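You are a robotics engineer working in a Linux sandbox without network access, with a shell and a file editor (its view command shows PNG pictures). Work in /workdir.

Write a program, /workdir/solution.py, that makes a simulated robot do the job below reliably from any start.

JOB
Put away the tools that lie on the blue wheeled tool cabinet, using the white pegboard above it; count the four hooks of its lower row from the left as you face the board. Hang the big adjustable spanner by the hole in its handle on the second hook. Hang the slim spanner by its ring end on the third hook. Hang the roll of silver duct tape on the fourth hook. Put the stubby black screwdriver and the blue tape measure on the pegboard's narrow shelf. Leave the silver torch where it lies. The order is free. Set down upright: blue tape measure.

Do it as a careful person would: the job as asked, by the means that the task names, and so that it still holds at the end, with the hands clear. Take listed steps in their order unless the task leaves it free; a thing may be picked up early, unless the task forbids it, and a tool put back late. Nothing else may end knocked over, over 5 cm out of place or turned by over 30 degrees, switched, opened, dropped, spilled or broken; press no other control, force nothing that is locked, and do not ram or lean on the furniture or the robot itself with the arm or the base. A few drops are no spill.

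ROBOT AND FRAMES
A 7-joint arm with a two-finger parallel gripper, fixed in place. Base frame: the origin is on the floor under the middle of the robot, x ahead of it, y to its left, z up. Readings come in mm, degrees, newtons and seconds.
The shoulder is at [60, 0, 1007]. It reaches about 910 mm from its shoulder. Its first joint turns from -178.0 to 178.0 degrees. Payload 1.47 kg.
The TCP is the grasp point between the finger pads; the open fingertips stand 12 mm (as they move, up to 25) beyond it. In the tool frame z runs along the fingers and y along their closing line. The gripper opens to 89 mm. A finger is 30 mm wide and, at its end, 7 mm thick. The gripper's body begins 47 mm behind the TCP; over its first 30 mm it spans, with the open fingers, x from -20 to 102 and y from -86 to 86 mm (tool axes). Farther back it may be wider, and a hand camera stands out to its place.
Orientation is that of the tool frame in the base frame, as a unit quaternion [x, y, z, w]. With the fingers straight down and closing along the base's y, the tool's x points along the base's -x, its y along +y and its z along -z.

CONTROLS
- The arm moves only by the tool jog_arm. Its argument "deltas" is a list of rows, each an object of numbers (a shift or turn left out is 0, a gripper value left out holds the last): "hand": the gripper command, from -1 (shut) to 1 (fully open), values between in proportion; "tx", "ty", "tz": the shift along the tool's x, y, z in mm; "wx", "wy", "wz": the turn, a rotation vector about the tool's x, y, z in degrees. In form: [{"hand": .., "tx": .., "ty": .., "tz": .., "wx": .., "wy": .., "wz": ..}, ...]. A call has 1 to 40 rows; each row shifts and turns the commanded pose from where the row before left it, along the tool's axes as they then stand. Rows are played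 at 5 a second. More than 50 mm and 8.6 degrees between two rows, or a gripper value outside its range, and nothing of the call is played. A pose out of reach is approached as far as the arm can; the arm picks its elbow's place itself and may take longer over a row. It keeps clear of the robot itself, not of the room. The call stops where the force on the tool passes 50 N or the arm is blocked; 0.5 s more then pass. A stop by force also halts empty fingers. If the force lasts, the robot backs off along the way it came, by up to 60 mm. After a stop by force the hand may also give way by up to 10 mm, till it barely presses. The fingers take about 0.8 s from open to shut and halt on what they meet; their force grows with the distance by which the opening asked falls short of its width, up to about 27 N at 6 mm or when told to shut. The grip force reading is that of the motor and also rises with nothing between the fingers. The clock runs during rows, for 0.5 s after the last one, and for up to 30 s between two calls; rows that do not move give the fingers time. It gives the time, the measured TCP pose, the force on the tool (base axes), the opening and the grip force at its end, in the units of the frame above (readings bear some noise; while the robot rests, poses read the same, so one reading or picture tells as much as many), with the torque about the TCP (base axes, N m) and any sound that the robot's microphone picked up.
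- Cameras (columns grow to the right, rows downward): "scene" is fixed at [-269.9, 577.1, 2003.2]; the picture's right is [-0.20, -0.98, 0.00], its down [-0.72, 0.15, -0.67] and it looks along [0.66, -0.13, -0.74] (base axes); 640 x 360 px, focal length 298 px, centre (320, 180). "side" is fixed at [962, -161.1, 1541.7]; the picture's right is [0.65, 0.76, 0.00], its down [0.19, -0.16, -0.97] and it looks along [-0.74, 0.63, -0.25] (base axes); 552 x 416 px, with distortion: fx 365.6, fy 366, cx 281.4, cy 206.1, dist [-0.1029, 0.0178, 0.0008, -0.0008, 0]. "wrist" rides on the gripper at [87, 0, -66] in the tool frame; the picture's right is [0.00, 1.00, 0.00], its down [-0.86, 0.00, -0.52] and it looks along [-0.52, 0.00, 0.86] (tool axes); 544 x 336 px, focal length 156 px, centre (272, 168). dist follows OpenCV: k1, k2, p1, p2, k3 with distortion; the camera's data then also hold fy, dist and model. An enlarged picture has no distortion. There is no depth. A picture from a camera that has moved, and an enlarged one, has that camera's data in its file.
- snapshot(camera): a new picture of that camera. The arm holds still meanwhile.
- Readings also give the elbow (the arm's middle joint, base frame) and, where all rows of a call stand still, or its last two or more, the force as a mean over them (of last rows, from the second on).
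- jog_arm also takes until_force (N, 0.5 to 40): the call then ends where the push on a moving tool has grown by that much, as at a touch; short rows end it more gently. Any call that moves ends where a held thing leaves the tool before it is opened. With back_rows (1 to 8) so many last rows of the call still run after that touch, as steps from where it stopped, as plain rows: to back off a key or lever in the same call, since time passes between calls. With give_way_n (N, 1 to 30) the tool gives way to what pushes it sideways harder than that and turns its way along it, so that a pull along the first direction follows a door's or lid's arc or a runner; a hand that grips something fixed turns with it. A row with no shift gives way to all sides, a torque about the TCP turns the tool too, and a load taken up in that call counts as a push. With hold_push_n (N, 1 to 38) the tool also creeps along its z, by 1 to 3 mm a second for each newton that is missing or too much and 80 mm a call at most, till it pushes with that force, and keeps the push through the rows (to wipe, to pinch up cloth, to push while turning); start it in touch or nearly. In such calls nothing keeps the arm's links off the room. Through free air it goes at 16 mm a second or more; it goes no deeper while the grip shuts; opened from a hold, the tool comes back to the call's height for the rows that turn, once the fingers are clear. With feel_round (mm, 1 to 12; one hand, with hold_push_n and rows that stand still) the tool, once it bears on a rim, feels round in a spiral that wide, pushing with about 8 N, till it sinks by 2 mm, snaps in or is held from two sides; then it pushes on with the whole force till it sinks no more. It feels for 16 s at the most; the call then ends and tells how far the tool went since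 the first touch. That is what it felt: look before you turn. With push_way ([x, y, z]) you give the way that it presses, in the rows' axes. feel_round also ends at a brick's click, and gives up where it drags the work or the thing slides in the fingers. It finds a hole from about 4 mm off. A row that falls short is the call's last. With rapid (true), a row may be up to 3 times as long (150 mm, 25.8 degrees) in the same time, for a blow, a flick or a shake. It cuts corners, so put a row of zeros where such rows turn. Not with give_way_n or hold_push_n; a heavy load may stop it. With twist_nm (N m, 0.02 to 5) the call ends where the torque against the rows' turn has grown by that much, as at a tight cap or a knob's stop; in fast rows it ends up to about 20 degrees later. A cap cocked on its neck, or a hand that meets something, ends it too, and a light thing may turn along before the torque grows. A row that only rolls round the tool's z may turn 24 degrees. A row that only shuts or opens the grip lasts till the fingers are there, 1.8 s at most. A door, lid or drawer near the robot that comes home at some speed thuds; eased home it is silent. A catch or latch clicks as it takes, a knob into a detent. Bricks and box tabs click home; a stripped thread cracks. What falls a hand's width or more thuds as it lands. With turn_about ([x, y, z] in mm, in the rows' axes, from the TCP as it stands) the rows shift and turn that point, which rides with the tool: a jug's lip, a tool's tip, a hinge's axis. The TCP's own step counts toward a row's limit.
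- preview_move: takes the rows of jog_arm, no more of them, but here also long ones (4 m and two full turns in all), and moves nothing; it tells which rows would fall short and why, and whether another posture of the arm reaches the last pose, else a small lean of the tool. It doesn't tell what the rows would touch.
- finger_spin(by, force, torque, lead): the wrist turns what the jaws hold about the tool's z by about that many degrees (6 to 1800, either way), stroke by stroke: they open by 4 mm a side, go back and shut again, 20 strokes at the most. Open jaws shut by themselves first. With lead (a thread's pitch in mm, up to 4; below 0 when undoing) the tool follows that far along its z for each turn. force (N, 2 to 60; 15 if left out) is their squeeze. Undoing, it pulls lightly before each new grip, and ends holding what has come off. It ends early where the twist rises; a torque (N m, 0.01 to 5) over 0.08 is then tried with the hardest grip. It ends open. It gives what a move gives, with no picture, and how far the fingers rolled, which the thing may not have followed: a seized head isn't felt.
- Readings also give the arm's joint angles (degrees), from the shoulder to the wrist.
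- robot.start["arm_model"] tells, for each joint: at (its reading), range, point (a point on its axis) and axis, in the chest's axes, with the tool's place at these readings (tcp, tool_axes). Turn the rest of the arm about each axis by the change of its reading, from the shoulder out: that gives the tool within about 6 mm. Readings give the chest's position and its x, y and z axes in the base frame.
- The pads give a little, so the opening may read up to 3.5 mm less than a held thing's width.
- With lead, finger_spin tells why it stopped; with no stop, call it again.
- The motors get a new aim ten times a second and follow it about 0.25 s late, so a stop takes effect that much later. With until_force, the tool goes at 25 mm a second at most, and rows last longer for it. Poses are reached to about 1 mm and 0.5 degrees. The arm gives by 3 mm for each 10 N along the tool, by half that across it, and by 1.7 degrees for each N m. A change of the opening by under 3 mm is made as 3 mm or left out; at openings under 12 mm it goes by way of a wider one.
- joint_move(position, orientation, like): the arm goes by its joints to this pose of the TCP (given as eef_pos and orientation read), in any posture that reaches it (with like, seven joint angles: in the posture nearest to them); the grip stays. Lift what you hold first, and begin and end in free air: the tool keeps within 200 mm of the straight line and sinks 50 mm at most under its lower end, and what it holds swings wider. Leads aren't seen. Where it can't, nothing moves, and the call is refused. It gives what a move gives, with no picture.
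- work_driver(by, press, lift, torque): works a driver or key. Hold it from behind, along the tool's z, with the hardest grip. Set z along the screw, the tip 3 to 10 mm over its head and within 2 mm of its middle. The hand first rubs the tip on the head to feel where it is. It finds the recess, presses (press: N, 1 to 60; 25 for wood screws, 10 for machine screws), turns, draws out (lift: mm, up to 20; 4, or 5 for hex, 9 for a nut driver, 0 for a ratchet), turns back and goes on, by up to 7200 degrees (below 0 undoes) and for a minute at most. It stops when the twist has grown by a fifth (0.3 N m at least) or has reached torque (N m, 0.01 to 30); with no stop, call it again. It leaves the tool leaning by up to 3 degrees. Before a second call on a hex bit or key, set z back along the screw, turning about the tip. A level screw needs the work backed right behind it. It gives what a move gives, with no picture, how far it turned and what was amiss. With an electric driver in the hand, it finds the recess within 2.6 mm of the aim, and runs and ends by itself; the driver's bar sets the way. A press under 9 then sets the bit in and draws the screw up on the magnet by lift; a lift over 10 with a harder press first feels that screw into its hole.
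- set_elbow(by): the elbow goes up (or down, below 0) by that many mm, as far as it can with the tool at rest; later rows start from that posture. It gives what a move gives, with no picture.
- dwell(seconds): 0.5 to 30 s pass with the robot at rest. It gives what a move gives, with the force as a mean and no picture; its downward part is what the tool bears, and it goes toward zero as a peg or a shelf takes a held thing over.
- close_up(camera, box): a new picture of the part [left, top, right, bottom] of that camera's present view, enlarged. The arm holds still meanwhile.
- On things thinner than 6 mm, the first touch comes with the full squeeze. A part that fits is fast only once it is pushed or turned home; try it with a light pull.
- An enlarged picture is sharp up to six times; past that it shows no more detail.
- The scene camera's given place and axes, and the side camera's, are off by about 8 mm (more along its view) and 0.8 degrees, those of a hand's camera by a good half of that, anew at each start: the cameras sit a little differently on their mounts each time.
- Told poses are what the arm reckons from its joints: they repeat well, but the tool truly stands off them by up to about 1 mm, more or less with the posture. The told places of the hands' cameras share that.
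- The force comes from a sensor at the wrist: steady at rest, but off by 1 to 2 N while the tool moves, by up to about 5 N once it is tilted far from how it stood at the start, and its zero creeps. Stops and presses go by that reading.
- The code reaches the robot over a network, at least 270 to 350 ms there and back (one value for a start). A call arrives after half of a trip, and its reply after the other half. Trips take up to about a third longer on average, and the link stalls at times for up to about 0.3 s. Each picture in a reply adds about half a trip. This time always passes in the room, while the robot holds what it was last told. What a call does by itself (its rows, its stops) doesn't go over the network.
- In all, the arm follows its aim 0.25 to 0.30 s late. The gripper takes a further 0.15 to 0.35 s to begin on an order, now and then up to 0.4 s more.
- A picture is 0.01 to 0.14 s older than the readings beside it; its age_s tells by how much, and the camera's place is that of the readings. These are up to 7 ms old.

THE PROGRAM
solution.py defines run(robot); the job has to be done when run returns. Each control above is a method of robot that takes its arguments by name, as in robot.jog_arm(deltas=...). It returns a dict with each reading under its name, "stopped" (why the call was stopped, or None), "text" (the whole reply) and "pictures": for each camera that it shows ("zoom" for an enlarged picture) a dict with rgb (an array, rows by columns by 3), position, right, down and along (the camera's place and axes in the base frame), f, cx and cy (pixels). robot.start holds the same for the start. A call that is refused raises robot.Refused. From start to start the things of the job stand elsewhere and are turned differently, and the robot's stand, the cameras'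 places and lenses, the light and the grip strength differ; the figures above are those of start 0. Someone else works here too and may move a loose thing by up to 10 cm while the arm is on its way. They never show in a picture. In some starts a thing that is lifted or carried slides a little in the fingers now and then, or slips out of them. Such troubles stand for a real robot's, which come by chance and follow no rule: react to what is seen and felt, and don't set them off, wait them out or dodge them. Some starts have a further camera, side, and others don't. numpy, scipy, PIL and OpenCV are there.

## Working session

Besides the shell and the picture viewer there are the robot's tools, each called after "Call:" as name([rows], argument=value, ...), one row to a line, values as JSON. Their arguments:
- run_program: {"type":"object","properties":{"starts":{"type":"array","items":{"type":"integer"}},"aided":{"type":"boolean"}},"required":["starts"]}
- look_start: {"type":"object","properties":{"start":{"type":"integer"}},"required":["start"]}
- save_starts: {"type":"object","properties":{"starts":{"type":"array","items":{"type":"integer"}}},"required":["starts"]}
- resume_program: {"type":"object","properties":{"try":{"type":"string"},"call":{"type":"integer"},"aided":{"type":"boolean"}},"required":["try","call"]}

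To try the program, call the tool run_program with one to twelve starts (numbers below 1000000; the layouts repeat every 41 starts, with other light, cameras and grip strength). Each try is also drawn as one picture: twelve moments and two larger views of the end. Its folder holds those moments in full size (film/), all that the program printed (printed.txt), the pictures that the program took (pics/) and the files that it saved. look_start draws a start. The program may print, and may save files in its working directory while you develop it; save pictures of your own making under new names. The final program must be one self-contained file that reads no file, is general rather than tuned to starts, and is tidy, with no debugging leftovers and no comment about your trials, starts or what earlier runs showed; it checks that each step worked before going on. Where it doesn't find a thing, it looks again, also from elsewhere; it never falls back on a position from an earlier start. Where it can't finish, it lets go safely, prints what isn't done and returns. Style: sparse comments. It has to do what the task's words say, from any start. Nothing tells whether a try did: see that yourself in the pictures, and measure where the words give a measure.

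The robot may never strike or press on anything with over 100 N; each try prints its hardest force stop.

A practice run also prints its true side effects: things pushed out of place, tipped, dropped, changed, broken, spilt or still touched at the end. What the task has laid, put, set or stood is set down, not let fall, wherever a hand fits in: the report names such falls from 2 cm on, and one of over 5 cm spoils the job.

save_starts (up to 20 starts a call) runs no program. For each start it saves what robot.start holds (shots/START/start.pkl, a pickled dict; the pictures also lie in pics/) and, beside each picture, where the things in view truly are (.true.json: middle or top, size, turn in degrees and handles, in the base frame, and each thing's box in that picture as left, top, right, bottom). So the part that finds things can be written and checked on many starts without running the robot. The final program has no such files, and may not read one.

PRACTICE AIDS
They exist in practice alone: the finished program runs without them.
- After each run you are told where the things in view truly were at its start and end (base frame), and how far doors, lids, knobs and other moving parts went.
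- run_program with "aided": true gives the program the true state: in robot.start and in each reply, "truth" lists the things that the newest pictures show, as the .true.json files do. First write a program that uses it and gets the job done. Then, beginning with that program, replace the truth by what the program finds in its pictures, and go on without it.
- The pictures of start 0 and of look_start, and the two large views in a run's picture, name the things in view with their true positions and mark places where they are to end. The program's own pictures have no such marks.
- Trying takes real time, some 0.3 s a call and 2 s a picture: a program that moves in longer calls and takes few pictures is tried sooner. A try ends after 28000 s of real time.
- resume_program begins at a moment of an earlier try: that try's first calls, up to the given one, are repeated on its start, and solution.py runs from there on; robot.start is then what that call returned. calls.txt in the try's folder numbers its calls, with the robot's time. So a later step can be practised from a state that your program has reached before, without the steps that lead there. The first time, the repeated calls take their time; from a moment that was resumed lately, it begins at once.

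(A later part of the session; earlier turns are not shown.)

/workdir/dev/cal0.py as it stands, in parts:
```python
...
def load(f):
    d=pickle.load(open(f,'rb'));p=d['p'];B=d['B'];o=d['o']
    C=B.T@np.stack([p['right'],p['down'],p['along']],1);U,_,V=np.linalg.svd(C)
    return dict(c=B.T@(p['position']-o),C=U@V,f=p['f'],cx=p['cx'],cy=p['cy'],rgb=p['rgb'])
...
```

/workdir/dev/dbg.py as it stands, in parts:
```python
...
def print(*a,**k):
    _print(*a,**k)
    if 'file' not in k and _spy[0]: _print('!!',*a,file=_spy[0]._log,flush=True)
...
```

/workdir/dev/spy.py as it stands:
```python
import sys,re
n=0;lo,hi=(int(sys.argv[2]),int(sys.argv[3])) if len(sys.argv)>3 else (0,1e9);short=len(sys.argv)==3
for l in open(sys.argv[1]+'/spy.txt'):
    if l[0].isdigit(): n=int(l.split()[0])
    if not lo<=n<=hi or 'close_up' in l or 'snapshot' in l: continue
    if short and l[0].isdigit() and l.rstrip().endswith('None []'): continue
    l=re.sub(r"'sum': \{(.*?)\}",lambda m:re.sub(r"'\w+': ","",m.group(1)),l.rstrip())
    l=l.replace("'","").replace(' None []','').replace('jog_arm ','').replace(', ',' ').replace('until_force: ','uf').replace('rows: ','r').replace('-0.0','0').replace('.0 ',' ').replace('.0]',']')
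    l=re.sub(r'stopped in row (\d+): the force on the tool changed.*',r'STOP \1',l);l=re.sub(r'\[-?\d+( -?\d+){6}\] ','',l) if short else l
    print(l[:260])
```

View /workdir/view/m.png

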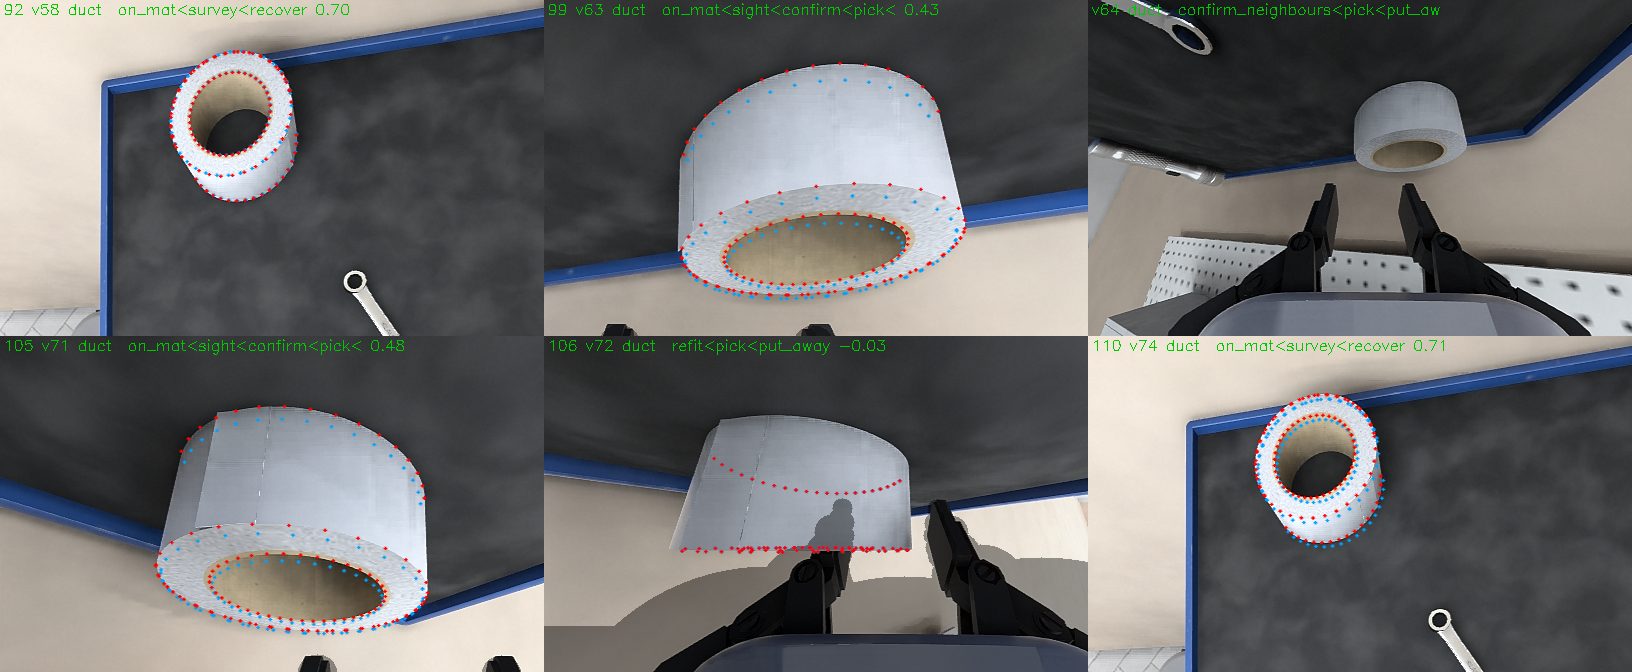

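```bash
cd /workdir/dev; grep -h "at its end" ../runs/02[01]*/spy.txt | grep -o "joint [0-9] at its end ([-0-9.]*[^)]*)" | sort | uniq -c; grep -m1 "at its end" ../runs/021_start24/spy.txt | cut -c200-900; python3 -c "
import pickle;d=pickle.load(open('/workdir/shots/0/start.pkl','rb'));print(d['arm_model']['range'])"; python3 spy.py ../runs/021_start21 18 135 | cut -c1-250 | grep -v "on_mat<survey"
```

```text
      7 joint 1 at its end (1 is at the shoulder)
      5 joint 7 at its end (1 is at the shoulder)
] F [-0.1, 0.1, -1.0] w 34.9 None ['out of reach, approached as far as the arm can: row 6 (row 6: joint 1 at its end (1 is at the shoulder); short by 12.0 mm and 0.0 degrees)']
[[-175.0, 175.0], [-116.0, 118.0], [-175.0, 175.0], [-3.0, 181.0], [-175.0, 175.0], [-95.0, 178.0], [-175.0, 175.0]]
20 travel<reach {r8 1.7 -257.9 -7 8.1 -0.3 8.1} -> 37.9 [-131.1 -418.4 1242.9] [31 13 -14 61 147 -82 -117] F [-0.9 -0.1 -0.1] w 88.7
# fit 0  survey view 6 score 0.85 sight 0.74 [1.4 -3.2 0 0 0 0.1]
# search adjustable spanner 0.85 [-3.3 -359.1 964.5] 54 [0 0 1]
# search slim spanner 0.92 [-89.8 -221 964] -90 [0 0 1]
# search duct tape 0.71 [-270.7 -339.3 984] 123 [0 0 1]
# search torch 0.78 [229.2 -104.7 982] 89 [0 0 1]
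# search tape measure 0.72 [-155.5 -82.2 993.5] -67 [0 0 1]
# search screwdriver 0.72 [283.9 -336.7 976.5] -64 [0 0 1]
# move screwdriver 303  grip z [-0.77 0 -0.64] w 35 62 goal [-20 -37 1244] 13s
24 set_width<pick {r1 0.4} -> 63.4 [-131.3 -418.4 1242.6] [31 13 -14 61 147 -81 -116] F [-0.7 0.2 -0.1] w 62.0
25 travel<pick {r12 295.4 249.2 171.3 1.2 41.7 4.4} -> 67.9 [163.4 -152.4 1358.9] [7 -5 -30 88 112 -28 -105] F [-2.3 0.6 -0.9] w 62.0
26 travel<pick {r12 -198.4 90.5 -110.1 27.3 -20.2 -21.9} -> 71.2 [334.9 -320.8 1161.9] [-38 -45 -29 143 32 32 -72] F [-0.8 0 -0.2] w 62.0
27 travel<pick {r4 -98.3 -62.2 6.5 7.6 -9.8 5.3} -> 73.8 [351.6 -353.4 1099.9] [-40 -45 -37 146 30 42 -78] F [-1.1 0 0] w 62 None ["out of reach approached as far as the arm can: row 3 (row 3: the arm would meet the robots body; short by 33 mm and 3 
28 travel<pick {r9 -23.5 -63.5 13.4 1.2 -4.7 5.7} -> 77 [236.2 -356.8 1118.1] [-34 -46 -29 144 30 52 -73] F [-0.6 0.1 0.3] w 62 None ["out of reach approached as far as the arm can: row 6 (row 6: the arm would meet the robots body; short by 9 mm and 
29 travel<pick {r12 -109 96.2 -71 -19.7 2.7 18.4} -> 81 [429.2 -385.4 1034.3] [-49 -41 -41 152 34 33 -70] F [-0.9 -0.2 -0.1] w 62 None ["out of reach approached as far as the arm can: row 10 (row 10: the arm would meet the robots body; short by 28 mm
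30 travel<pick {r10 2.6 -140.2 15.1 10.4 -8.7 -19.4} -> 84.5 [381.4 -369.1 1081.1] [-48 -42 -36 147 35 43 -57] F [-0.6 -0.1 -0.2] w 62 None ["out of reach approached as far as the arm can: row 6 (row 6: the arm would meet the robots body; short by 17
31 travel<pick {r8 13.2 -69.2 0.4 -0.2 -3.1 -27.1} -> 88.2 [435.3 -392.5 1076.7] [-54 -40 -35 143 23 44 -64] F [-0.4 -0.1 -0.3] w 62 None ["out of reach approached as far as the arm can: row 4 (row 4: the arm would meet the robots body; short by 6 mm
32 travel<pick {r8 -4.5 -122.9 38.9 10.6 0.4 -12.8} -> 90.6 [435.3 -400 1067.9] [-53 -40 -38 144 27 47 -62] F [-0.4 0.1 -0.4] w 62 None ["out of reach approached as far as the arm can: row 4 (row 4: the arm would meet the robots body; short by 4 mm a
33 travel<pick {r12 5.8 -144.4 51.2 7.5 -2.8 -19.1} -> 94.4 [253 -353.4 1101.6] [-40 -44 -25 146 30 48 -65] F [-0.5 -0.4 -0.2] w 62 None ["out of reach approached as far as the arm can: row 11 (row 11: the arm would meet the robots body; short by 37 
34 travel<pick {r4 -60 32.9 -33.8 -9 0.6 2.0} -> 96.5 [289.2 -350 1112.3] [-42 -44 -27 145 31 46 -66] F [-0.5 -0.2 -0.3] w 62 None ["out of reach approached as far as the arm can: row 2 (row 2: the arm would meet the robots body; short by 16 mm and 1
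35 travel<pick {r6 -59.7 -14.1 -17.4 -3.7 -1.8 -0.9} -> 99.3 [283.5 -337 1106.5] [-45 -44 -21 148 36 39 -76] F [-0.6 -0.1 -0.3] w 62 None ["out of reach approached as far as the arm can: row 5 (row 5: the arm would meet the robots body; short by 38 m
36 travel<pick {r2 -64 -6.9 -24.9 0.3 -3.5 7.4} -> 101.3 [304.6 -358.5 1079.7] [-53 -42 -20 149 35 46 -76] F [-0.9 0.3 0] w 62 None ["out of reach approached as far as the arm can: row 2 (row 2: the arm would meet the robots body; short by 33 mm and 
37 travel<pick {r3 -28.2 -7.9 -16.8 -0.5 1.5 4.6} -> 103.6 [316.5 -364 1085.5] [-56 -41 -20 147 36 49 -75] F [-1 0 -0.3] w 62 None ["out of reach approached as far as the arm can: row 3 (row 3: the arm would meet the robots body; short by 29 mm and 2
38 travel<pick {r5 -23.9 -16.3 -11.8 -1.5 1 0.1} -> 106.3 [346.9 -362.6 1086.4] [-56 -40 -23 146 35 46 -76] F [-0.6 -0.2 -0.2] w 62 None ["out of reach approached as far as the arm can: row 4 (row 4: the arm would meet the robots body; short by 31 mm
39 travel<pick {r3 -19.3 -43.4 1.1 2.6 0.2 -0.6} -> 108.3 [345.9 -364.3 1088.9] [-58 -40 -19 145 32 48 -69] F [-0.9 0.2 -0.3] w 62 None ["out of reach approached as far as the arm can: row 2 (row 2: the arm would meet the robots body; short by 8 mm a
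!! screwdriver: the arm does not get there
# move screwdriver 303  grip z [-0.77 0 -0.64] w 35 62 goal [-20 -37 1244] 5s
40 set_width<pick {r1 0.4} -> 110.9 [345.8 -364.3 1088.9] [-58 -40 -19 145 32 48 -69] F [-0.7 0.3 0] w 62.0
41 travel<pick {r2 -18.8 -42.9 3.8 3.4 4 -3.2} -> 112.8 [345.8 -364.3 1088.9] [-58 -40 -19 145 32 48 -69] F [-0.7 0.3 0] w 62 None ["out of reach approached as far as the arm can: row 1 (row 1: the arm would meet the robots body; short by 40 mm and 5
42 travel<pick {r5 -19.2 -43.8 3.9 4.5 3.6 -3.2} -> 115.8 [326.8 -355.3 1086.9] [-51 -41 -27 148 44 46 -79] F [-1.1 0.4 -0.3] w 62 None ["out of reach approached as far as the arm can: row 4 (row 4: the arm would meet the robots body; short by 32 mm 
43 travel<pick {r5 -30.5 -30.6 -7.8 -2.6 -7.4 -4.5} -> 118.2 [281.1 -352.7 1087] [-49 -42 -23 149 43 47 -72] F [-1.1 -0.3 -0.1] w 62 None ["out of reach approached as far as the arm can: row 4 (row 4: the arm would meet the robots body; short by 30 m
44 travel<pick {r7 -48.2 -10 -21.1 -5.5 -5.7 -6.5} -> 121.4 [286.4 -347.9 1091.3] [-50 -42 -19 148 37 44 -76] F [-0.8 -0.4 -0.3] w 62 None ["out of reach approached as far as the arm can: row 6 (row 6: the arm would meet the robots body; short by 15 
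45 travel<pick {r4 -49.6 -3.1 -21.8 -1.2 -0.9 5.2} -> 124.3 [326.2 -362.7 1085.8] [-55 -42 -21 147 34 47 -76] F [-1 0.3 0.1] w 62 None ["out of reach approached as far as the arm can: row 3 (row 3: the arm would meet the robots body; short by 4 mm an
46 travel<pick {r5 -17.8 -34.6 -5.6 0.4 2.2 2.5} -> 126.6 [286.9 -363.6 1081.6] [-52 -42 -21 148 37 50 -76] F [-0.8 -0.5 -0.1] w 62 None ["out of reach approached as far as the arm can: row 4 (row 4: the arm would meet the robots body; short by 32 mm
47 travel<pick {r9 -35.4 -6.6 -9.8 -5.2 0.2 2.4} -> 130.1 [278 -366.9 1082.8] [-53 -42 -18 147 32 52 -72] F [-1 -0.3 0.2] w 62 None ["out of reach approached as far as the arm can: row 8 (row 8: the arm would meet the robots body; short by 4 mm and 1
48 travel<pick {r3 -33.6 21.9 -22.2 -5.4 4.8 4.0} -> 132 [309.2 -361.4 1087.1] [-55 -42 -19 147 36 49 -70] F [-0.8 -0.3 0.1] w 62 None ["out of reach approached as far as the arm can: row 2 (row 2: the arm would meet the robots body; short by 12 mm a
49 travel<pick {r1 -28.6 -10.2 -9.5 -1.4 1.2 -3.7} -> 133.8 [309 -361.3 1087.2] [-55 -42 -19 147 36 49 -70] F [-1 0 -0.2] w 62 None ["out of reach approached as far as the arm can: row 1 (row 1: the arm would meet the robots body; short by 32 mm and 
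50 travel<pick {r5 -22.4 -22.2 -12.5 -1.6 1 -3.8} -> 136.2 [299.8 -357.4 1084.2] [-50 -43 -23 149 38 46 -80] F [-0.4 -0.3 0] w 62 None ["out of reach approached as far as the arm can: row 4 (row 4: the arm would meet the robots body; short by 28 mm a
51 travel<pick {r5 -34.1 -1.1 -23 -3.5 -2.5 4.5} -> 138.8 [325.6 -356.5 1100.2] [-54 -42 -22 146 37 46 -74] F [-1 -0.3 -0.6] w 62 None ["out of reach approached as far as the arm can: row 4 (row 4: the arm would meet the robots body; short by 19 mm a
52 travel<pick {r7 -42.2 -23.4 -0.3 1.4 -2.3 -0.8} -> 141.4 [316.8 -360 1092.5] [-53 -42 -25 147 43 50 -74] F [-0.8 -0.4 -0.4] w 62 None ["out of reach approached as far as the arm can: row 5 (row 5: the arm would meet the robots body; short by 6 mm 
53 travel<pick {r5 -29.5 -13 -14 -4.2 -5.4 -9.2} -> 143.8 [339.6 -359.8 1094.2] [-53 -41 -28 147 45 47 -75] F [-0.7 0 -0.6] w 62 None ["out of reach approached as far as the arm can: row 3 (row 3: the arm would meet the robots body; short by 14 mm an
54 travel<pick {r8 -36.1 -30.1 -8.3 -1.8 -7.2 -11.6} -> 147.1 [387.7 -363.7 1072.2] [-55 -41 -30 151 49 38 -72] F [-1.4 0 -0.7] w 62 None ["out of reach approached as far as the arm can: row 5 (row 5: the arm would meet the robots body; short by 21 m
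!! screwdriver: the arm does not get there
# move screwdriver 303  grip z [-0.77 0 -0.64] w 35 62 goal [-20 -37 1244] 5s
55 set_width<pick {r1 0.4} -> 149.7 [387.8 -363.7 1072.3] [-55 -40 -30 150 49 38 -72] F [-1.3 0.1 -0.8] w 62.0
56 travel<pick {r6 -11.5 -101.5 13.1 7.4 -11.5 -21.5} -> 152.3 [331.6 -350.5 1131.5] [-55 -42 -22 143 42 47 -71] F [-0.9 -0.2 -0.3] w 62 None ["out of reach approached as far as the arm can: row 4 (row 4: the arm would meet the robots body; short by 
57 travel<pick {r7 -65 -24.9 -1.9 0.5 -4.4 -6.8} -> 154.9 [413.3 -349.3 1101] [-60 -38 -20 146 35 32 -62] F [-1.2 -0.1 -0.6] w 62 None ["out of reach approached as far as the arm can: row 4 (row 4: the arm would meet the robots body; short by 37 mm a
58 travel<pick {r7 -40.1 -121.9 4.1 17.4 -1.6 -15.6} -> 157.9 [371 -362.1 1077.3] [-56 -40 -24 148 34 41 -71] F [-1.5 -0.2 -0.2] w 62 None ["out of reach approached as far as the arm can: row 6 (row 6: the arm would meet the robots body; short by 39 
59 travel<pick {r4 -0.7 -77.4 -1 6.8 0.2 -6.8} -> 160.3 [316.8 -345.2 1106.8] [-50 -42 -21 146 33 42 -74] F [-1.1 0 -0.1] w 62 None ["out of reach approached as far as the arm can: row 3 (row 3: the arm would meet the robots body; short by 20 mm and 
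60 travel<pick {r5 -46 -36.8 -0.8 2.9 0.2 5.1} -> 162.8 [309.6 -362.7 1083] [-50 -42 -25 147 36 49 -77] F [-1 -0.1 -0.5] w 62 None ["out of reach approached as far as the arm can: row 4 (row 4: the arm would meet the robots body; short by 11 mm and 2
61 travel<pick {r7 -24.7 -20.5 -10.1 -4 -1.2 2.0} -> 166.2 [277.3 -360.3 1080.1] [-49 -43 -21 148 35 49 -74] F [-0.8 -0.4 -0.1] w 62 None ["out of reach approached as far as the arm can: row 6 (row 6: the arm would meet the robots body; short by 30 m
62 travel<pick {r5 -37.9 16.7 -28.9 -5.8 1.2 3.5} -> 169.7 [324.5 -365.1 1087.6] [-52 -42 -25 146 34 49 -72] F [-0.8 -0.1 -0.2] w 62 None ["out of reach approached as far as the arm can: row 4 (row 4: the arm would meet the robots body; short by 29 m
63 travel<pick {r5 -20.7 -28.1 -8.1 -1.7 0.2 -1.6} -> 172.5 [314.4 -349.5 1117.9] [-49 -43 -24 145 38 46 -76] F [-1.1 -0.2 -0.2] w 62 None ["out of reach approached as far as the arm can: row 4 (row 4: the arm would meet the robots body; short by 37 
64 travel<pick {r7 -57.5 -40.7 7.7 -0.1 -7 2.4} -> 174.9 [272.3 -349.5 1106.4] [-46 -44 -21 146 33 47 -82] F [-0.3 -0.1 -0.3] w 62 None ["out of reach approached as far as the arm can: row 4 (row 4: the arm would meet the robots body; short by 6 mm a
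65 travel<pick {r3 -67.2 6.4 -20.2 -4.5 -0.5 15.9} -> 177.4 [310.3 -361.5 1095.9] [-51 -42 -24 146 34 49 -76] F [-0.8 -0.6 -0.1] w 62 None ["out of reach approached as far as the arm can: row 2 (row 2: the arm would meet the robots body; short by 13 
66 travel<pick {r4 -34.3 -12.9 -7 -2.9 -0.7 4.4} -> 179.7 [326.6 -355.8 1083.2] [-52 -42 -22 148 33 43 -75] F [-0.9 -0.4 0.2] w 62 None ["out of reach approached as far as the arm can: row 3 (row 3: the arm would meet the robots body; short by 16 mm 
67 travel<pick {r7 -36.2 -20.4 -16.2 1.9 -0.2 3.2} -> 182.7 [347.2 -364.1 1093.8] [-52 -42 -27 146 36 47 -73] F [-0.8 -0.6 0] w 62 None ["out of reach approached as far as the arm can: row 6 (row 6: the arm would meet the robots body; short by 17 mm 
68 travel<pick {r3 -20.1 -46.4 11 0.3 -3.2 -5.5} -> 185.2 [321.5 -367.5 1081.4] [-53 -42 -23 146 32 49 -73] F [-0.6 -0.3 -0.2] w 62 None ["out of reach approached as far as the arm can: row 3 (row 3: the arm would meet the robots body; short by 27 mm
69 travel<pick {r3 -16.3 -22.9 -2.8 -1.3 2.6 0.9} -> 187.3 [298.6 -366.7 1088.4] [-52 -42 -21 146 32 52 -71] F [-0.6 -0.3 0] w 62 None ["out of reach approached as far as the arm can: row 2 (row 2: the arm would meet the robots body; short by 24 mm a
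!! screwdriver: the arm does not get there
# move screwdriver 303  grip z [-0.77 0 -0.64] w 35 62 goal [-20 -37 1244] 6s
70 set_width<pick {r1 0.4} -> 190.3 [298.8 -366.7 1088.2] [-52 -42 -21 146 32 52 -71] F [-0.8 -0.6 -0.1] w 62.0
71 travel<pick {r8 -39.6 10.7 -9.7 -4.1 1.3 3.0} -> 194.4 [332.9 -349.7 1084.1] [-54 -42 -18 150 34 37 -67] F [-1.3 -0.1 -0.5] w 62 None ["out of reach approached as far as the arm can: row 7 (row 7: the arm would meet the robots body; short by 39 mm
72 travel<pick {r6 -15.4 -44.9 -12.9 6.8 2.5 -4.2} -> 197 [287.1 -358.1 1086] [-51 -43 -17 147 29 47 -76] F [-0.6 -0.4 -0.2] w 62 None ["out of reach approached as far as the arm can: row 4 (row 4: the arm would meet the robots body; short by 8 mm an
73 travel<pick {r4 -30.7 -1 -25.5 -2.8 5.9 12.0} -> 199.9 [273.7 -349.5 1080.8] [-48 -43 -20 150 39 43 -81] F [-1.1 -0.4 0.1] w 62 None ["out of reach approached as far as the arm can: row 3 (row 3: the arm would meet the robots body; short by 19 mm 
74 travel<pick {r6 -36.4 10.6 -38.9 -3.7 -1.2 9.3} -> 202.6 [238.2 -344.9 1103.5] [-45 -42 -19 146 40 48 -73] F [-1.2 -0.2 -0.6] w 62 stopped in row 5: the arm was blocked (arm near the robots body); the commanded pose is now the measured one ["out o
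75 travel<pick {r7 -71.7 21 -30.1 -8.2 -3.8 4.4} -> 205.6 [308.3 -354.2 1112.9] [-54 -42 -16 142 26 49 -72] F [-0.6 -0.2 -0.2] w 62 None ["out of reach approached as far as the arm can: row 5 (row 5: the arm would meet the robots body; short by 16 mm
76 travel<pick {r3 -50.7 -17.1 7.4 2.2 7.1 9.9} -> 207.8 [303.4 -362.3 1091.4] [-52 -41 -21 145 32 51 -71] F [-0.7 -0.6 0.3] w 62 None ["out of reach approached as far as the arm can: row 2 (row 2: the arm would meet the robots body; short by 4 mm an
77 travel<pick {r7 -33.5 -4.8 -25.6 -3.5 2.9 1.6} -> 210.5 [367.3 -338.8 1133] [-56 -41 -18 144 33 35 -70] F [-1.7 0.1 -0.1] w 62 None ["out of reach approached as far as the arm can: row 5 (row 5: the arm would meet the robots body; short by 38 mm a
78 travel<pick {r4 -55.2 -84.6 14.3 13.6 -1.3 1.3} -> 212.6 [317.7 -351 1098.8] [-49 -42 -24 146 36 44 -77] F [-0.8 -0.4 -0.3] w 62 None ["out of reach approached as far as the arm can: row 3 (row 3: the arm would meet the robots body; short by 23 mm
79 travel<pick {r5 -38.7 -25.8 -9.8 -0.3 -2.6 3.2} -> 215.2 [369.5 -373.5 1095.2] [-53 -41 -30 143 31 50 -81] F [-0.8 -0.3 -0.3] w 62 None ["out of reach approached as far as the arm can: row 4 (row 4: the arm would meet the robots body; short by 39 
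80 travel<pick {r3 -4.5 -61.6 26.2 1.3 -0.3 4.1} -> 218.1 [326.7 -369.4 1093.1] [-53 -42 -23 144 29 51 -74] F [-0.9 -0.4 0.3] w 62 None ["out of reach approached as far as the arm can: row 2 (row 2: the arm would meet the robots body; short by 24 mm 
81 travel<pick {r3 -24.6 -24.4 4 -0.9 3.8 4.9} -> 220.5 [340.4 -367.5 1083] [-53 -42 -24 146 31 48 -73] F [-0.4 0.2 -0.4] w 62 None ["out of reach approached as far as the arm can: row 2 (row 2: the arm would meet the robots body; short by 12 mm and 
82 travel<pick {r3 -19.5 -34.8 2.5 1.2 2.1 0.5} -> 222.8 [335.7 -369.5 1087.1] [-54 -41 -24 145 33 50 -70] F [-0.9 -0.6 -0.2] w 62 None ["out of reach approached as far as the arm can: row 3 (row 3: the arm would meet the robots body; short by 36 mm 
83 travel<pick {r9 -39.4 -32.4 5.1 1.1 0.6 -4.4} -> 226.1 [388.4 -384.7 1075.2] [-54 -40 -34 146 35 49 -69] F [-0.8 -0.4 -0.2] w 62 None ["out of reach approached as far as the arm can: row 7 (row 7: the arm would meet the robots body; short by 12 mm
84 travel<pick {r5 20.4 -81.9 20.4 1.1 -2.4 -15.5} -> 228.7 [343.6 -360.3 1084.6] [-51 -42 -26 147 30 43 -75] F [-0.7 -0.4 0] w 62 None ["out of reach approached as far as the arm can: row 4 (row 4: the arm would meet the robots body; short by 28 mm 
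!! screwdriver: the arm does not get there
# move screwdriver 303  grip z [-0.77 0 -0.64] w 35 62 goal [-20 -37 1244] 10s
85 set_width<pick {r1 0.4} -> 232.1 [343.9 -360.3 1084.7] [-51 -42 -26 147 30 43 -75] F [-0.8 -0.3 -0.1] w 62 None [stops so far: 1]
86 travel<pick {r12 4 -78.6 39.7 1.9 -7.3 -11.5} -> 237.5 [285.1 -344.1 1092.3] [-52 -43 -12 148 25 40 -74] F [-1 -0.3 0.2] w 62 None ["out of reach approached as far as the arm can: row 12 (row 12: the arm would meet the robots body; short by 11 mm 
87 travel<pick {r12 -30.2 16.3 -34.7 -1.1 -1.2 4.1} -> 241.7 [345.8 -351.2 1129.6] [-56 -42 -16 142 22 43 -76] F [-0.6 -0.1 -0.3] w 62 None ["out of reach approached as far as the arm can: row 12 (row 12: the arm would meet the robots body; short by 
88 travel<pick {r5 -39.5 -59.2 19.2 9.8 8.6 16.6} -> 244.1 [306.3 -360.3 1096] [-52 -43 -20 146 30 48 -75] F [-0.4 -0.4 -0.5] w 62 None ["out of reach approached as far as the arm can: row 3 (row 3: the arm would meet the robots body; short by 5 mm a
89 travel<pick {r3 -40.2 -8.8 -6.3 -0.7 3.6 8.1} -> 246.5 [328.3 -362.3 1080.1] [-52 -42 -25 148 36 46 -73] F [-0.9 -0.4 -0.9] w 62 None ["out of reach approached as far as the arm can: row 2 (row 2: the arm would meet the robots body; short by 5 mm 
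90 travel<pick {r6 -26 -26.7 -14.7 0.4 -1 -2.7} -> 249.6 [366.7 -361.9 1105.9] [-54 -41 -27 145 38 45 -71] F [-1.1 0.1 -0.5] w 62 None ["out of reach approached as far as the arm can: row 4 (row 4: the arm would meet the robots body; short by 25 mm a
91 travel<pick {r8 -40.2 -74.5 23.1 3.9 -4.9 -9.1} -> 252.7 [283.2 -352 1080.9] [-51 -43 -18 149 35 44 -68] F [-0.8 0.2 -0.7] w 62 None ["out of reach approached as far as the arm can: row 7 (row 7: the arm would meet the robots body; short by 35 mm 
92 travel<pick {r10 -30.6 7.6 -39.9 -1.3 1.7 -0.7} -> 256.2 [374.7 -356.4 1104.8] [-56 -41 -21 146 31 39 -77] F [-1 -0.3 -0.2] w 62 None ["out of reach approached as far as the arm can: row 8 (row 8: the arm would meet the robots body; short by 30 mm
93 travel<pick {r4 -20.6 -76 16.7 10.7 1.4 4.2} -> 258.4 [320 -363.3 1095] [-54 -42 -21 145 31 49 -72] F [-0.7 -0.1 -0.3] w 62 None ["out of reach approached as far as the arm can: row 3 (row 3: the arm would meet the robots body; short by 34 mm and 
94 travel<pick {r9 -26.3 -11.9 -8.9 -0.4 2.8 1.9} -> 261.9 [292.5 -341.2 1099.2] [-54 -43 -14 149 39 40 -69] F [-1.1 -0.1 -0.4] w 62 None ["out of reach approached as far as the arm can: row 8 (row 8: the arm would meet the robots body; short by 38 m
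95 travel<pick {r2 -53.2 -3.2 -21.4 3 -1.4 -1.5} -> 264.1 [295.5 -343 1098.8] [-54 -43 -15 148 38 41 -69] F [-1.7 0 -0.5] w 62 None ["out of reach approached as far as the arm can: row 1 (row 1: the arm would meet the robots body; short by 36 mm and 
96 travel<pick {r4 -50.3 -14.7 -21.1 2.9 -0.7 -1.4} -> 266 [287.3 -334.8 1106.1] [-50 -41 -17 146 38 43 -74] F [-1.4 -0.1 -0.1] w 62 stopped in row 3: the arm was blocked (arm near the robots body); the commanded pose is now the measured one ["out of
97 travel<pick {r12 -47 21.2 -41.9 0.1 3.3 6.2} -> 269.8 [429.3 -367.9 1081.8] [-57 -38 -30 147 41 36 -75] F [-1.1 0 -0.2] w 62 None ["out of reach approached as far as the arm can: row 9 (row 9: the arm would meet the robots body; short by 7 mm and 
98 travel<pick {r5 -14.6 -118.6 15.6 12.3 -6.8 -13.6} -> 271.8 [428.4 -378.7 1048] [-59 -35 -30 147 38 40 -71] F [-0.9 0.1 -0.3] w 62 None ["out of reach approached as far as the arm can: row 2 (row 2: the arm would meet the robots body; short by 33 
99 travel<pick {r6 19.3 -121.2 0.3 10.3 -0.7 -17.9} -> 274.4 [418.1 -385.7 1050.4] [-55 -39 -33 148 30 40 -66] F [-1.2 -0.2 -0.3] w 62 None ["out of reach approached as far as the arm can: row 3 (row 3: the arm would meet the robots body; short by 31
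!! screwdriver: the arm does not get there
# move screwdriver 303  grip z [-0.77 0 -0.64] w 35 62 goal [-20 -37 1244] 4s
100 set_width<pick {r1 0.4} -> 277.1 [418.3 -385.6 1050.3] [-55 -39 -33 148 30 40 -66] F [-1.2 -0.2 -0.3] w 62 None [stops so far: 2]
101 travel<pick {r8 26.4 -106.8 14.3 9.8 0 -17.1} -> 279.4 [444 -416.6 1013.9] [-52 -39 -44 149 25 43 -68] F [-0.5 0.1 -0.1] w 62 None ["out of reach approached as far as the arm can: row 3 (row 3: the arm would meet the robots body; short by 9 mm an
102 travel<pick {r5 71.9 -135.7 21.9 8.7 1.2 -19.7} -> 281.5 [425.4 -395.9 1042.7] [-48 -43 -45 149 30 41 -70] F [-1.1 0 -0.5] w 62 None ["out of reach approached as far as the arm can: row 2 (row 2: the arm would meet the robots body; short by 40 mm
103 travel<pick {r11 50.6 -131.9 15.6 5.9 -3.7 -17.0} -> 285 [318.7 -333 1129.8] [-37 -46 -32 146 35 35 -69] F [-1.4 0.1 -0.1] w 62 None ["out of reach approached as far as the arm can: row 9 (row 9: the arm would meet the robots body; short by 20 mm
104 travel<pick {r7 -82.3 -26.8 0.6 0.5 -10.9 -3.5} -> 288.3 [342.5 -361 1089.7] [-45 -44 -31 146 26 43 -66] F [-0.6 -0.3 -0.2] w 62 None ["out of reach approached as far as the arm can: row 6 (row 6: the arm would meet the robots body; short by 10 m
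105 travel<pick {r5 -22.5 -44.4 6.3 1.4 0.1 -2.9} -> 291.3 [301.3 -351.5 1081.6] [-44 -44 -24 148 23 41 -61] F [-1.1 -0.2 -0.4] w 62 None ["out of reach approached as far as the arm can: row 4 (row 4: the arm would meet the robots body; short by 29 m
106 travel<pick {r3 -32.6 -16.4 -20.5 0.9 4.1 0.3} -> 293.4 [290.1 -352.4 1087.2] [-42 -44 -25 147 22 44 -65] F [-0.9 -0.2 0] w 62 None ["out of reach approached as far as the arm can: row 2 (row 2: the arm would meet the robots body; short by 15 mm 
107 travel<pick {r9 -39 -10.2 -26.7 -1.9 4.5 5.2} -> 296.4 [244.9 -347.9 1142.2] [-44 -43 -18 140 28 52 -68] F [-0.7 -0.3 0] w 62 None ["out of reach approached as far as the arm can: row 7 (row 7: the arm would meet the robots body; short by 35 mm a
108 travel<pick {r5 -108.6 30.1 -1.5 -4.7 2.3 12.1} -> 298.8 [329.8 -369.7 1079.8] [-51 -42 -25 146 26 48 -67] F [-0.9 -0.1 0.1] w 62 None ["out of reach approached as far as the arm can: row 4 (row 4: the arm would meet the robots body; short by 18 
109 travel<pick {r12 320.1 -265 104.1 9.5 6.1 -37.4} -> 304.5 [-67.9 -329.6 1175] [-30 -29 15 130 27 34 -53] F [-0.4 -0.6 -0.3] w 62 None [stops so far: 2]
110 travel<pick {r12 -335.6 202.4 -114.2 -8.9 0.7 36.9} -> 308.4 [309.8 -390.2 1071] [-89 -44 2 151 55 63 -90] F [-1.3 0.2 -0.5] w 62 None [stops so far: 2]
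# fit 19 screwdriver on_mat<sight<confirm view 12 score 0.78 sight 0.99 [1.8 0.4 0 0 0 3.1]
112 pick<put_away {uf6 r9 -28 4.1 86.9 2.2 -0.2 -2.3} -> 314 [289.5 -347.2 993.6] [-84 -32 9 154 68 51 -102] F [-0.6 -0.4 -0.5] w 62 None [stops so far: 2]
# fit 20 screwdriver refit<pick<put_away view 13 score 0.57 sight 0.49 [0 0.1 0 0 0 -0.1]
# fit 21 screwdriver refit<pick<put_away view 13 score 0.58 sight 0.47 [3.6 1.6 0 0 0 -4.2]
114 set_width<pick {r1 -1.0} -> 317 [289.8 -347.3 993.8] [-84 -32 9 154 68 51 -102] F [-0.6 -0.4 -0.4] w 35.6 None [stops so far: 2]
115 pick<put_away {r10 30.6 0.1 -90.8 0 0 0.0} -> 319.9 [314.4 -390.9 1075.5] [-90 -42 1 148 54 66 -92] F [-0.8 -0.1 -1] w 35.6 None [stops so far: 2]
116 travel<present {r12 211.2 -25.7 99.1 4.2 3 -5.0} -> 324.3 [197.8 -218.1 1182.7] [-81 -21 21 120 58 54 -76] F [-1.1 -0.4 -0.9] w 35.6 None [stops so far: 2]
117 travel<present {r12 224.6 -68 81.8 9.9 7.1 -20.0} -> 328.4 [-1.5 -139.6 1307.8] [-68 2 35 85 40 49 -65] F [-0.6 -0.3 -0.9] w 35.6 None [stops so far: 2]
118 travel<present {r1 11.2 -1.9 3.9 0.4 0.7 -1.0} -> 329.6 [-10.3 -137.4 1314.8] [-67 4 35 83 39 49 -65] F [-0.7 -0.6 -0.8] w 35.6 None [stops so far: 2]
# fit 22 screwdriver refit<check_hold<present view 14 score 0.69 sight 0.73 [0.2 0.5 -0.6 0.2 0.1 0]
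# fit 23 screwdriver refit<check_hold<present view 14 score 0.81 sight 0.86 [1.1 0.4 -4.8 -0.3 16.2 -0.2]
120 feel<carry_in {uf5 r8 -6.5 67.7 63.7 -0.4 -0.3 0.1} -> 335.2 [-11.3 -47.2 1292.4] [-59 26 37 61 19 48 -57] F [-0.7 -0.3 -1] w 35.6 None [stops so far: 2]
121 feel<carry_in {uf4 r6 -18.9 -4.9 11.7 0.3 0.3 0.1} -> 337.3 [-10.8 -46.5 1268.9] [-61 24 38 67 22 44 -60] F [-0.8 -0.5 -0.6] w 35.6 None [stops so far: 2]
122 feel<lower {uf3 r27 -21.5 -5.7 13.4 0 0 0.0} -> 340.3 [-10.7 -46.7 1262.2] [-62 24 38 69 23 43 -61] F [-1 -0.4 0.7] w 35.6 STOP 10
123 set_width<let_go {r1 0.1} -> 341.8 [-10.7 -46.7 1262.2] [-62 24 38 69 23 43 -61] F [-0.7 -0.8 0] w 48.7 None [stops so far: 2]
124 back_out<let_go {uf20 r14 0 0 -70 0 0 0.0} -> 345.6 [33.5 -86.4 1298.4] [-72 15 40 74 33 50 -66] F [-0.4 -0.3 -0.1] w 48.7 None [stops so far: 2]
# fit 24 screwdriver is_in_place<put_away view 15 score 0.88 sight 0.99 [-2.7 -1.5 -0.9 0 1.3 0.6]
# move tape measure 280  grip z [-0.94 0 -0.34] w 30 60 goal [-205 -47 1262] 3s
126 set_width<pick {r1 0.3} -> 349.1 [33.5 -86.4 1298.7] [-72 15 40 74 33 50 -66] F [-0.4 -0.4 0] w 59.5 None [stops so far: 2]
127 travel<pick {r12 -46.9 -184.1 83 -19.5 16.4 15.0} -> 352.8 [-163.9 -170.8 1198.2] [3 10 -12 88 153 -6 -152] F [-1.6 0.1 -1.2] w 59.5 None [stops so far: 2]
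128 travel<pick {r6 -115.4 56 37 -11.1 -5.8 5.1} -> 356.1 [-123.5 -156.8 1067.2] [46 26 -63 101 152 3 -128] F [-1.6 0.1 -0.8] w 59.5 None [stops so far: 2]
# fit 25 tape measure on_mat<sight<confirm view 16 score 0.59 sight 0.99 [-2.1 -1 0 0 0 1.7]
131 pick<put_away {uf6 r9 -30.4 0.9 91.7 1.5 0.2 -0.3} -> 362.5 [-154.4 -87.9 1008] [27 41 -49 88 148 8 -118] F [-1.5 0.1 -0.6] w 59.5 None [stops so far: 2]
# fit 26 tape measure refit<pick<put_away view 18 score 0.44 sight 0.71 [-0.6 0.2 0 0 0 -0.3]
# fit 27 tape measure refit<pick<put_away view 18 score 0.43 sight 0.74 [-1.3 0 0 0 0 -2.1]
133 set_width<pick {r1 -1.0} -> 366 [-154.2 -87.8 1008] [27 41 -49 88 148 8 -118] F [-1.4 -0.2 -0.4] w 31.9 None [stops so far: 2]
134 pick<put_away {r12 49.1 -9.4 -104.5 0 0 0.0} -> 369.4 [-127.9 -166.4 1089.2] [46 22 -62 101 150 0 -129] F [-1.7 0 -3.5] w 31.9 None [stops so far: 2]
135 travel<present {r12 228.2 -84.3 10.9 20.5 7.3 -3.8} -> 373.7 [-228 -157.1 1311.2] [28 17 -42 82 69 15 -59] F [-1.1 -0.5 -3.1] w 31.9 None [stops so far: 2]
```

```bash
cd /workdir/dev; grep -c joint_move ../runs/*/calls.txt | grep -v ":0"; grep -h joint_move ../runs/0{08,09,10,11,12,13,14}*/spy.txt 2>/dev/null | cut -c1-330 | head -40; cat elbows.py | head -30; cat t_route.py
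```

```text
../runs/005_start0/calls.txt:5
../runs/006_start0/calls.txt:15
../runs/007_start0/calls.txt:3
../runs/008_start1/calls.txt:25
../runs/008_start3/calls.txt:14
../runs/009_start3/calls.txt:14
1 joint_move {'position': [291.1, -274.8, 1359.3], 'like': [46.1, -24.0, -48.3, 58.1, -39.3, 124.2, -141.0]} -> 5.0 [290.9, -274.8, 1359.2] [44.2, -22.9, -48.8, 58.0, -37.4, 123.6, -142.0] F [0.5, -0.1, 0.8] [0.04, 0.08, -0.02] w 88.8 0.2 None []
3 joint_move {'position': [432.2, -241.7, 1371.2], 'like': [33.2, -26.6, -43.3, 77.0, -17.8, 85.3, -120.8]} -> 8.9 [432.0, -242.2, 1370.6] [32.7, -26.6, -43.2, 77.2, -17.6, 85.0, -121.0] F [-1.3, 0.3, 1.3] [0.0, -0.05, 0.0] w 88.8 0.0 None []
4 joint_move {'position': [501.3, -221.6, 1410.9], 'like': [22.2, -30.4, -37.9, 95.9, 1.7, 46.9, -99.5]} -> 11.0 [501.3, -221.6, 1410.4] [-24.8, -20.4, -10.0, 94.0, 35.0, 53.9, -119.3] F [-2.7, -0.4, 1.3] [0.04, -0.01, 0.07] w 88.8 0.0 None []
5 joint_move {'position': [484.2, -279.1, 1426.6], 'like': [11.2, -34.1, -32.4, 114.9, 21.3, 8.6, -78.2]} -> 12.9 [484.1, -279.4, 1426.1] [-49.4, -25.8, 7.1, 108.7, 78.1, 31.5, -113.1] F [-2.1, -1.2, 2.0] [0.08, 0.28, 0.25] w 88.8 0.1 None []
6 joint_move {'position': [368.2, -371.4, 1362.6], 'like': [0.3, -37.9, -27.0, 133.8, 40.9, -29.8, -57.0]} -> 15.4 [367.9, -371.5, 1362.1] [19.4, -44.2, -33.7, 129.9, 53.6, -39.1, -78.9] F [0.2, -2.2, 2.7] [0.24, 0.27, 0.2] w 88.8 0.1 None []
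8 joint_move {'position': [367.1, -363.3, 1377.5], 'like': [9.5, -35.1, -25.4, 125.7, 61.2, -41.4, -110.0]} -> 17.7 [367.0, -363.5, 1377.7] [4.8, -33.9, -23.0, 126.2, 60.7, -39.3, -107.3] F [1.2, -2.6, 3.0] [0.3, 0.25, 0.1] w 88.8 0.2 None []
9 joint_move {'position': [381.4, -360.2, 1369.3], 'like': [-0.3, -26.0, -17.1, 121.5, 68.8, -43.7, -141.0]} -> 19.4 [381.1, -360.7, 1369.0] [-4.5, -25.6, -14.3, 121.7, 69.3, -41.9, -140.3] F [1.3, -2.3, 2.5] [0.29, 0.17, 0.02] w 88.8 0.1 None []
11 joint_move {'position': [449.6, -356.2, 1457.5], 'like': [13.6, -19.2, -36.3, 115.8, 27.4, -40.6, -145.6]} -> 22.4 [450.6, -355.9, 1458.1] [8.6, -17.9, -33.0, 115.9, 26.4, -40.1, -142.6] F [1.4, -3.0, 2.6] [0.08, 0.16, 0.16] w 88.8 0.1 None []
12 joint_move {'position': [543.5, -273.6, 1475.3], 'like': [31.7, -12.8, -58.2, 109.8, -14.4, -39.4, -151.0]} -> 24.3 [543.8, -273.5, 1475.7] [26.7, -11.1, -54.9, 109.6, -15.2, -39.7, -148.3] F [-1.1, -3.5, 1.5] [-0.16, 0.24, 0.48] w 88.8 0.0 None []
13 joint_move {'position': [617.9, -170.9, 1399.9], 'like': [49.8, -6.4, -80.2, 103.9, -56.3, -38.1, -156.3]} -> 26.1 [618.2, -171.6, 1400.7] [47.5, -3.6, -80.3, 103.0, -56.5, -40.2, -153.0] F [-3.4, -2.7, 1.3] [-0.07, 0.28, 0.36] w 88.8 0.1 None []
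14 joint_move {'position': [630.0, -137.8, 1279.2], 'like': [67.9, 0.1, -102.2, 97.9, -98.1, -36.9, -161.7]} -> 28.0 [630.2, -137.7, 1279.2] [54.2, -1.2, -87.4, 97.9, -99.4, -35.6, -161.3] F [-3.3, -0.8, 1.2] [0.03, 0.06, 0.1] w 88.8 0.1 None []
15 joint_move {'position': [574.6, -211.3, 1223.9], 'like': [86.0, 6.5, -124.2, 92.0, -140.0, -35.6, -167.0]} -> 29.9 [574.3, -211.7, 1223.9] [80.8, 7.4, -120.4, 92.2, -137.2, -36.5, -169.0] F [-1.7, -0.4, 2.2] [0.12, 0.15, 0.11] w 88.8 0.1 None []
16 joint_move {'position': [515.4, -328.0, 1185.6], 'like': [76.8, 25.2, -123.6, 110.9, -148.0, -9.3, -158.6]} -> 31.7 [515.2, -327.9, 1185.6] [78.1, 24.8, -124.4, 111.3, -148.4, -8.5, -158.7] F [1.0, -1.6, 2.8] [0.37, 0.29, 0.04] w 88.8 0.1 None []
17 joint_move {'position': [414.3, -389.7, 1219.2], 'like': [72.8, 43.0, -126.7, 129.6, -158.8, 18.0, -148.2]} -> 33.3 [414.5, -390.1, 1219.3] [76.6, 39.9, -129.4, 130.3, -154.7, 19.7, -155.5] F [1.9, -3.1, 2.9] [0.31, 0.11, -0.1] w 88.8 0.0 None []
joint_move {'position': [412.6, -381.4, 1266.5], 'like': [56.8, 54.2, -112.5, 141.4, -158.9, 65.1, -141.0]} REFUSED it found no way there; nothing moved from [76.6, 39.9, -129.4, 130.3, -154.7, 19.7, -155.5]
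joint_move {'position': [412.6, -381.4, 1266.5], 'like': [56.8, 54.2, -112.5, 141.4, -158.9, 65.1, -141.0]} REFUSED it found no way there; nothing moved from [76.6, 39.9, -129.4, 130.3, -154.7, 19.7, -155.5]
joint_move {'position': [412.6, -381.4, 1266.5], 'like': [56.8, 54.2, -112.5, 141.4, -158.9, 65.1, -141.0]} REFUSED it found no way there; nothing moved from [76.6, 39.9, -129.4, 130.3, -154.7, 19.7, -155.5]
exec(open('/workdir/dev/lib.py').read())
import re
thr=float(sys.argv[2])
for run in sorted(sum([glob.glob(f'/workdir/runs/{r}*') for r in sys.argv[1].split(',')],[])):
  if not os.path.exists(run+'/log.pkl'): continue
  L=pickle.load(open(run+'/log.pkl','rb'));v=L['views'][-1]
  A=Arm(Fake(0));A.room=v['room'];bl=cabinet_blocks(v['cabinet'])+board_blocks(v['hooks'])
  out=[]
  for l in open(run+'/spy.txt'):
    m=re.match(r'(\d+) (\S+) .*-> [\d.]+ \[.*?\] (\[.*?\]) F',l)
    if not m: continue
    q=np.array(eval(m.group(3)),float);g=A.arm_gap(q,bl)
    if g<thr: out.append(f"   {m.group(1)} {m.group(2)} gap {g:.0f} elbow {links(q)[1][2,3]:.0f} {q.astype(int).tolist()}"+(' LEANT' if 'leant' in l else ''))
  print(os.path.basename(run),at(inv(A.room),SHOULDER).round(),len(out));print('\n'.join(out[:6]))
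print(A.limits.T)
exec(open('/workdir/dev/lib.py').read())
import re
# replays each carry (lift -> presentation) and each other travel of logged runs through the route planner
for run in sorted(sum([glob.glob(f'/workdir/runs/{r}*') for r in sys.argv[1].split(',')],[])):
    L=pickle.load(open(run+'/log.pkl','rb'));calls={}
    for l in open(run+'/spy.txt'):
        m=re.match(r'(\d+) (\S+) .*-> [\d.]+ \[.*?\] (\[.*?\]) F .* w ([\d.]+)',l)
        if m: calls[int(m.group(1))]=(m.group(2),np.array(eval(m.group(3)),float),float(m.group(4)))
    out=[];ks=sorted(calls)
    for k in ks:
        if calls[k][0]!='pick<put_away' or not calls.get(k+1,[''])[0].startswith('travel<present'): continue
        e=k+1
        while calls.get(e+1,[''])[0].startswith('travel<present'): e+=1
        vs=[v for v in L['views'] if v['call']==e+1 and 'check_hold' in v['where'][1]]
        if not vs: continue
        v=vs[0];J=Job(Fake(0));A=J.arm;A.room=v['room'];J.hooks=v['hooks'];J.cabinet=v['cabinet']
        for t in J.things: t.pose,t.placed=v['things'][t.name]
        t=[t for t in J.things if t.name==v['where'][0]][0];J.keep_clear()
        A.reading=dict(A.reading,width=calls[k][2]);A.reading['joint angles']=calls[k][1];A.load=carried(inv(v['hold']),t.balls)
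        t0=time.time()
        try:
            way=A.route(calls[e][1]);d=np.concatenate([np.linspace(a,b,30) for a,b in zip(way,way[1:])]);mg=A.margins(d)
            out.append(f"{t.name[:4]} n{len(way)} x{sum(np.linalg.norm(b-a) for a,b in zip(way,way[1:]))/np.linalg.norm(way[0]-way[-1]):.2f} e{mg[:,3].min():.0f} {time.time()-t0:.1f}s")
        except Trouble: out.append(f"{t.name[:4]} FAIL {A.margins(np.array([calls[k][1],calls[e][1]])).round().tolist()}")
    print(os.path.basename(run),' | '.join(out),flush=True)
```

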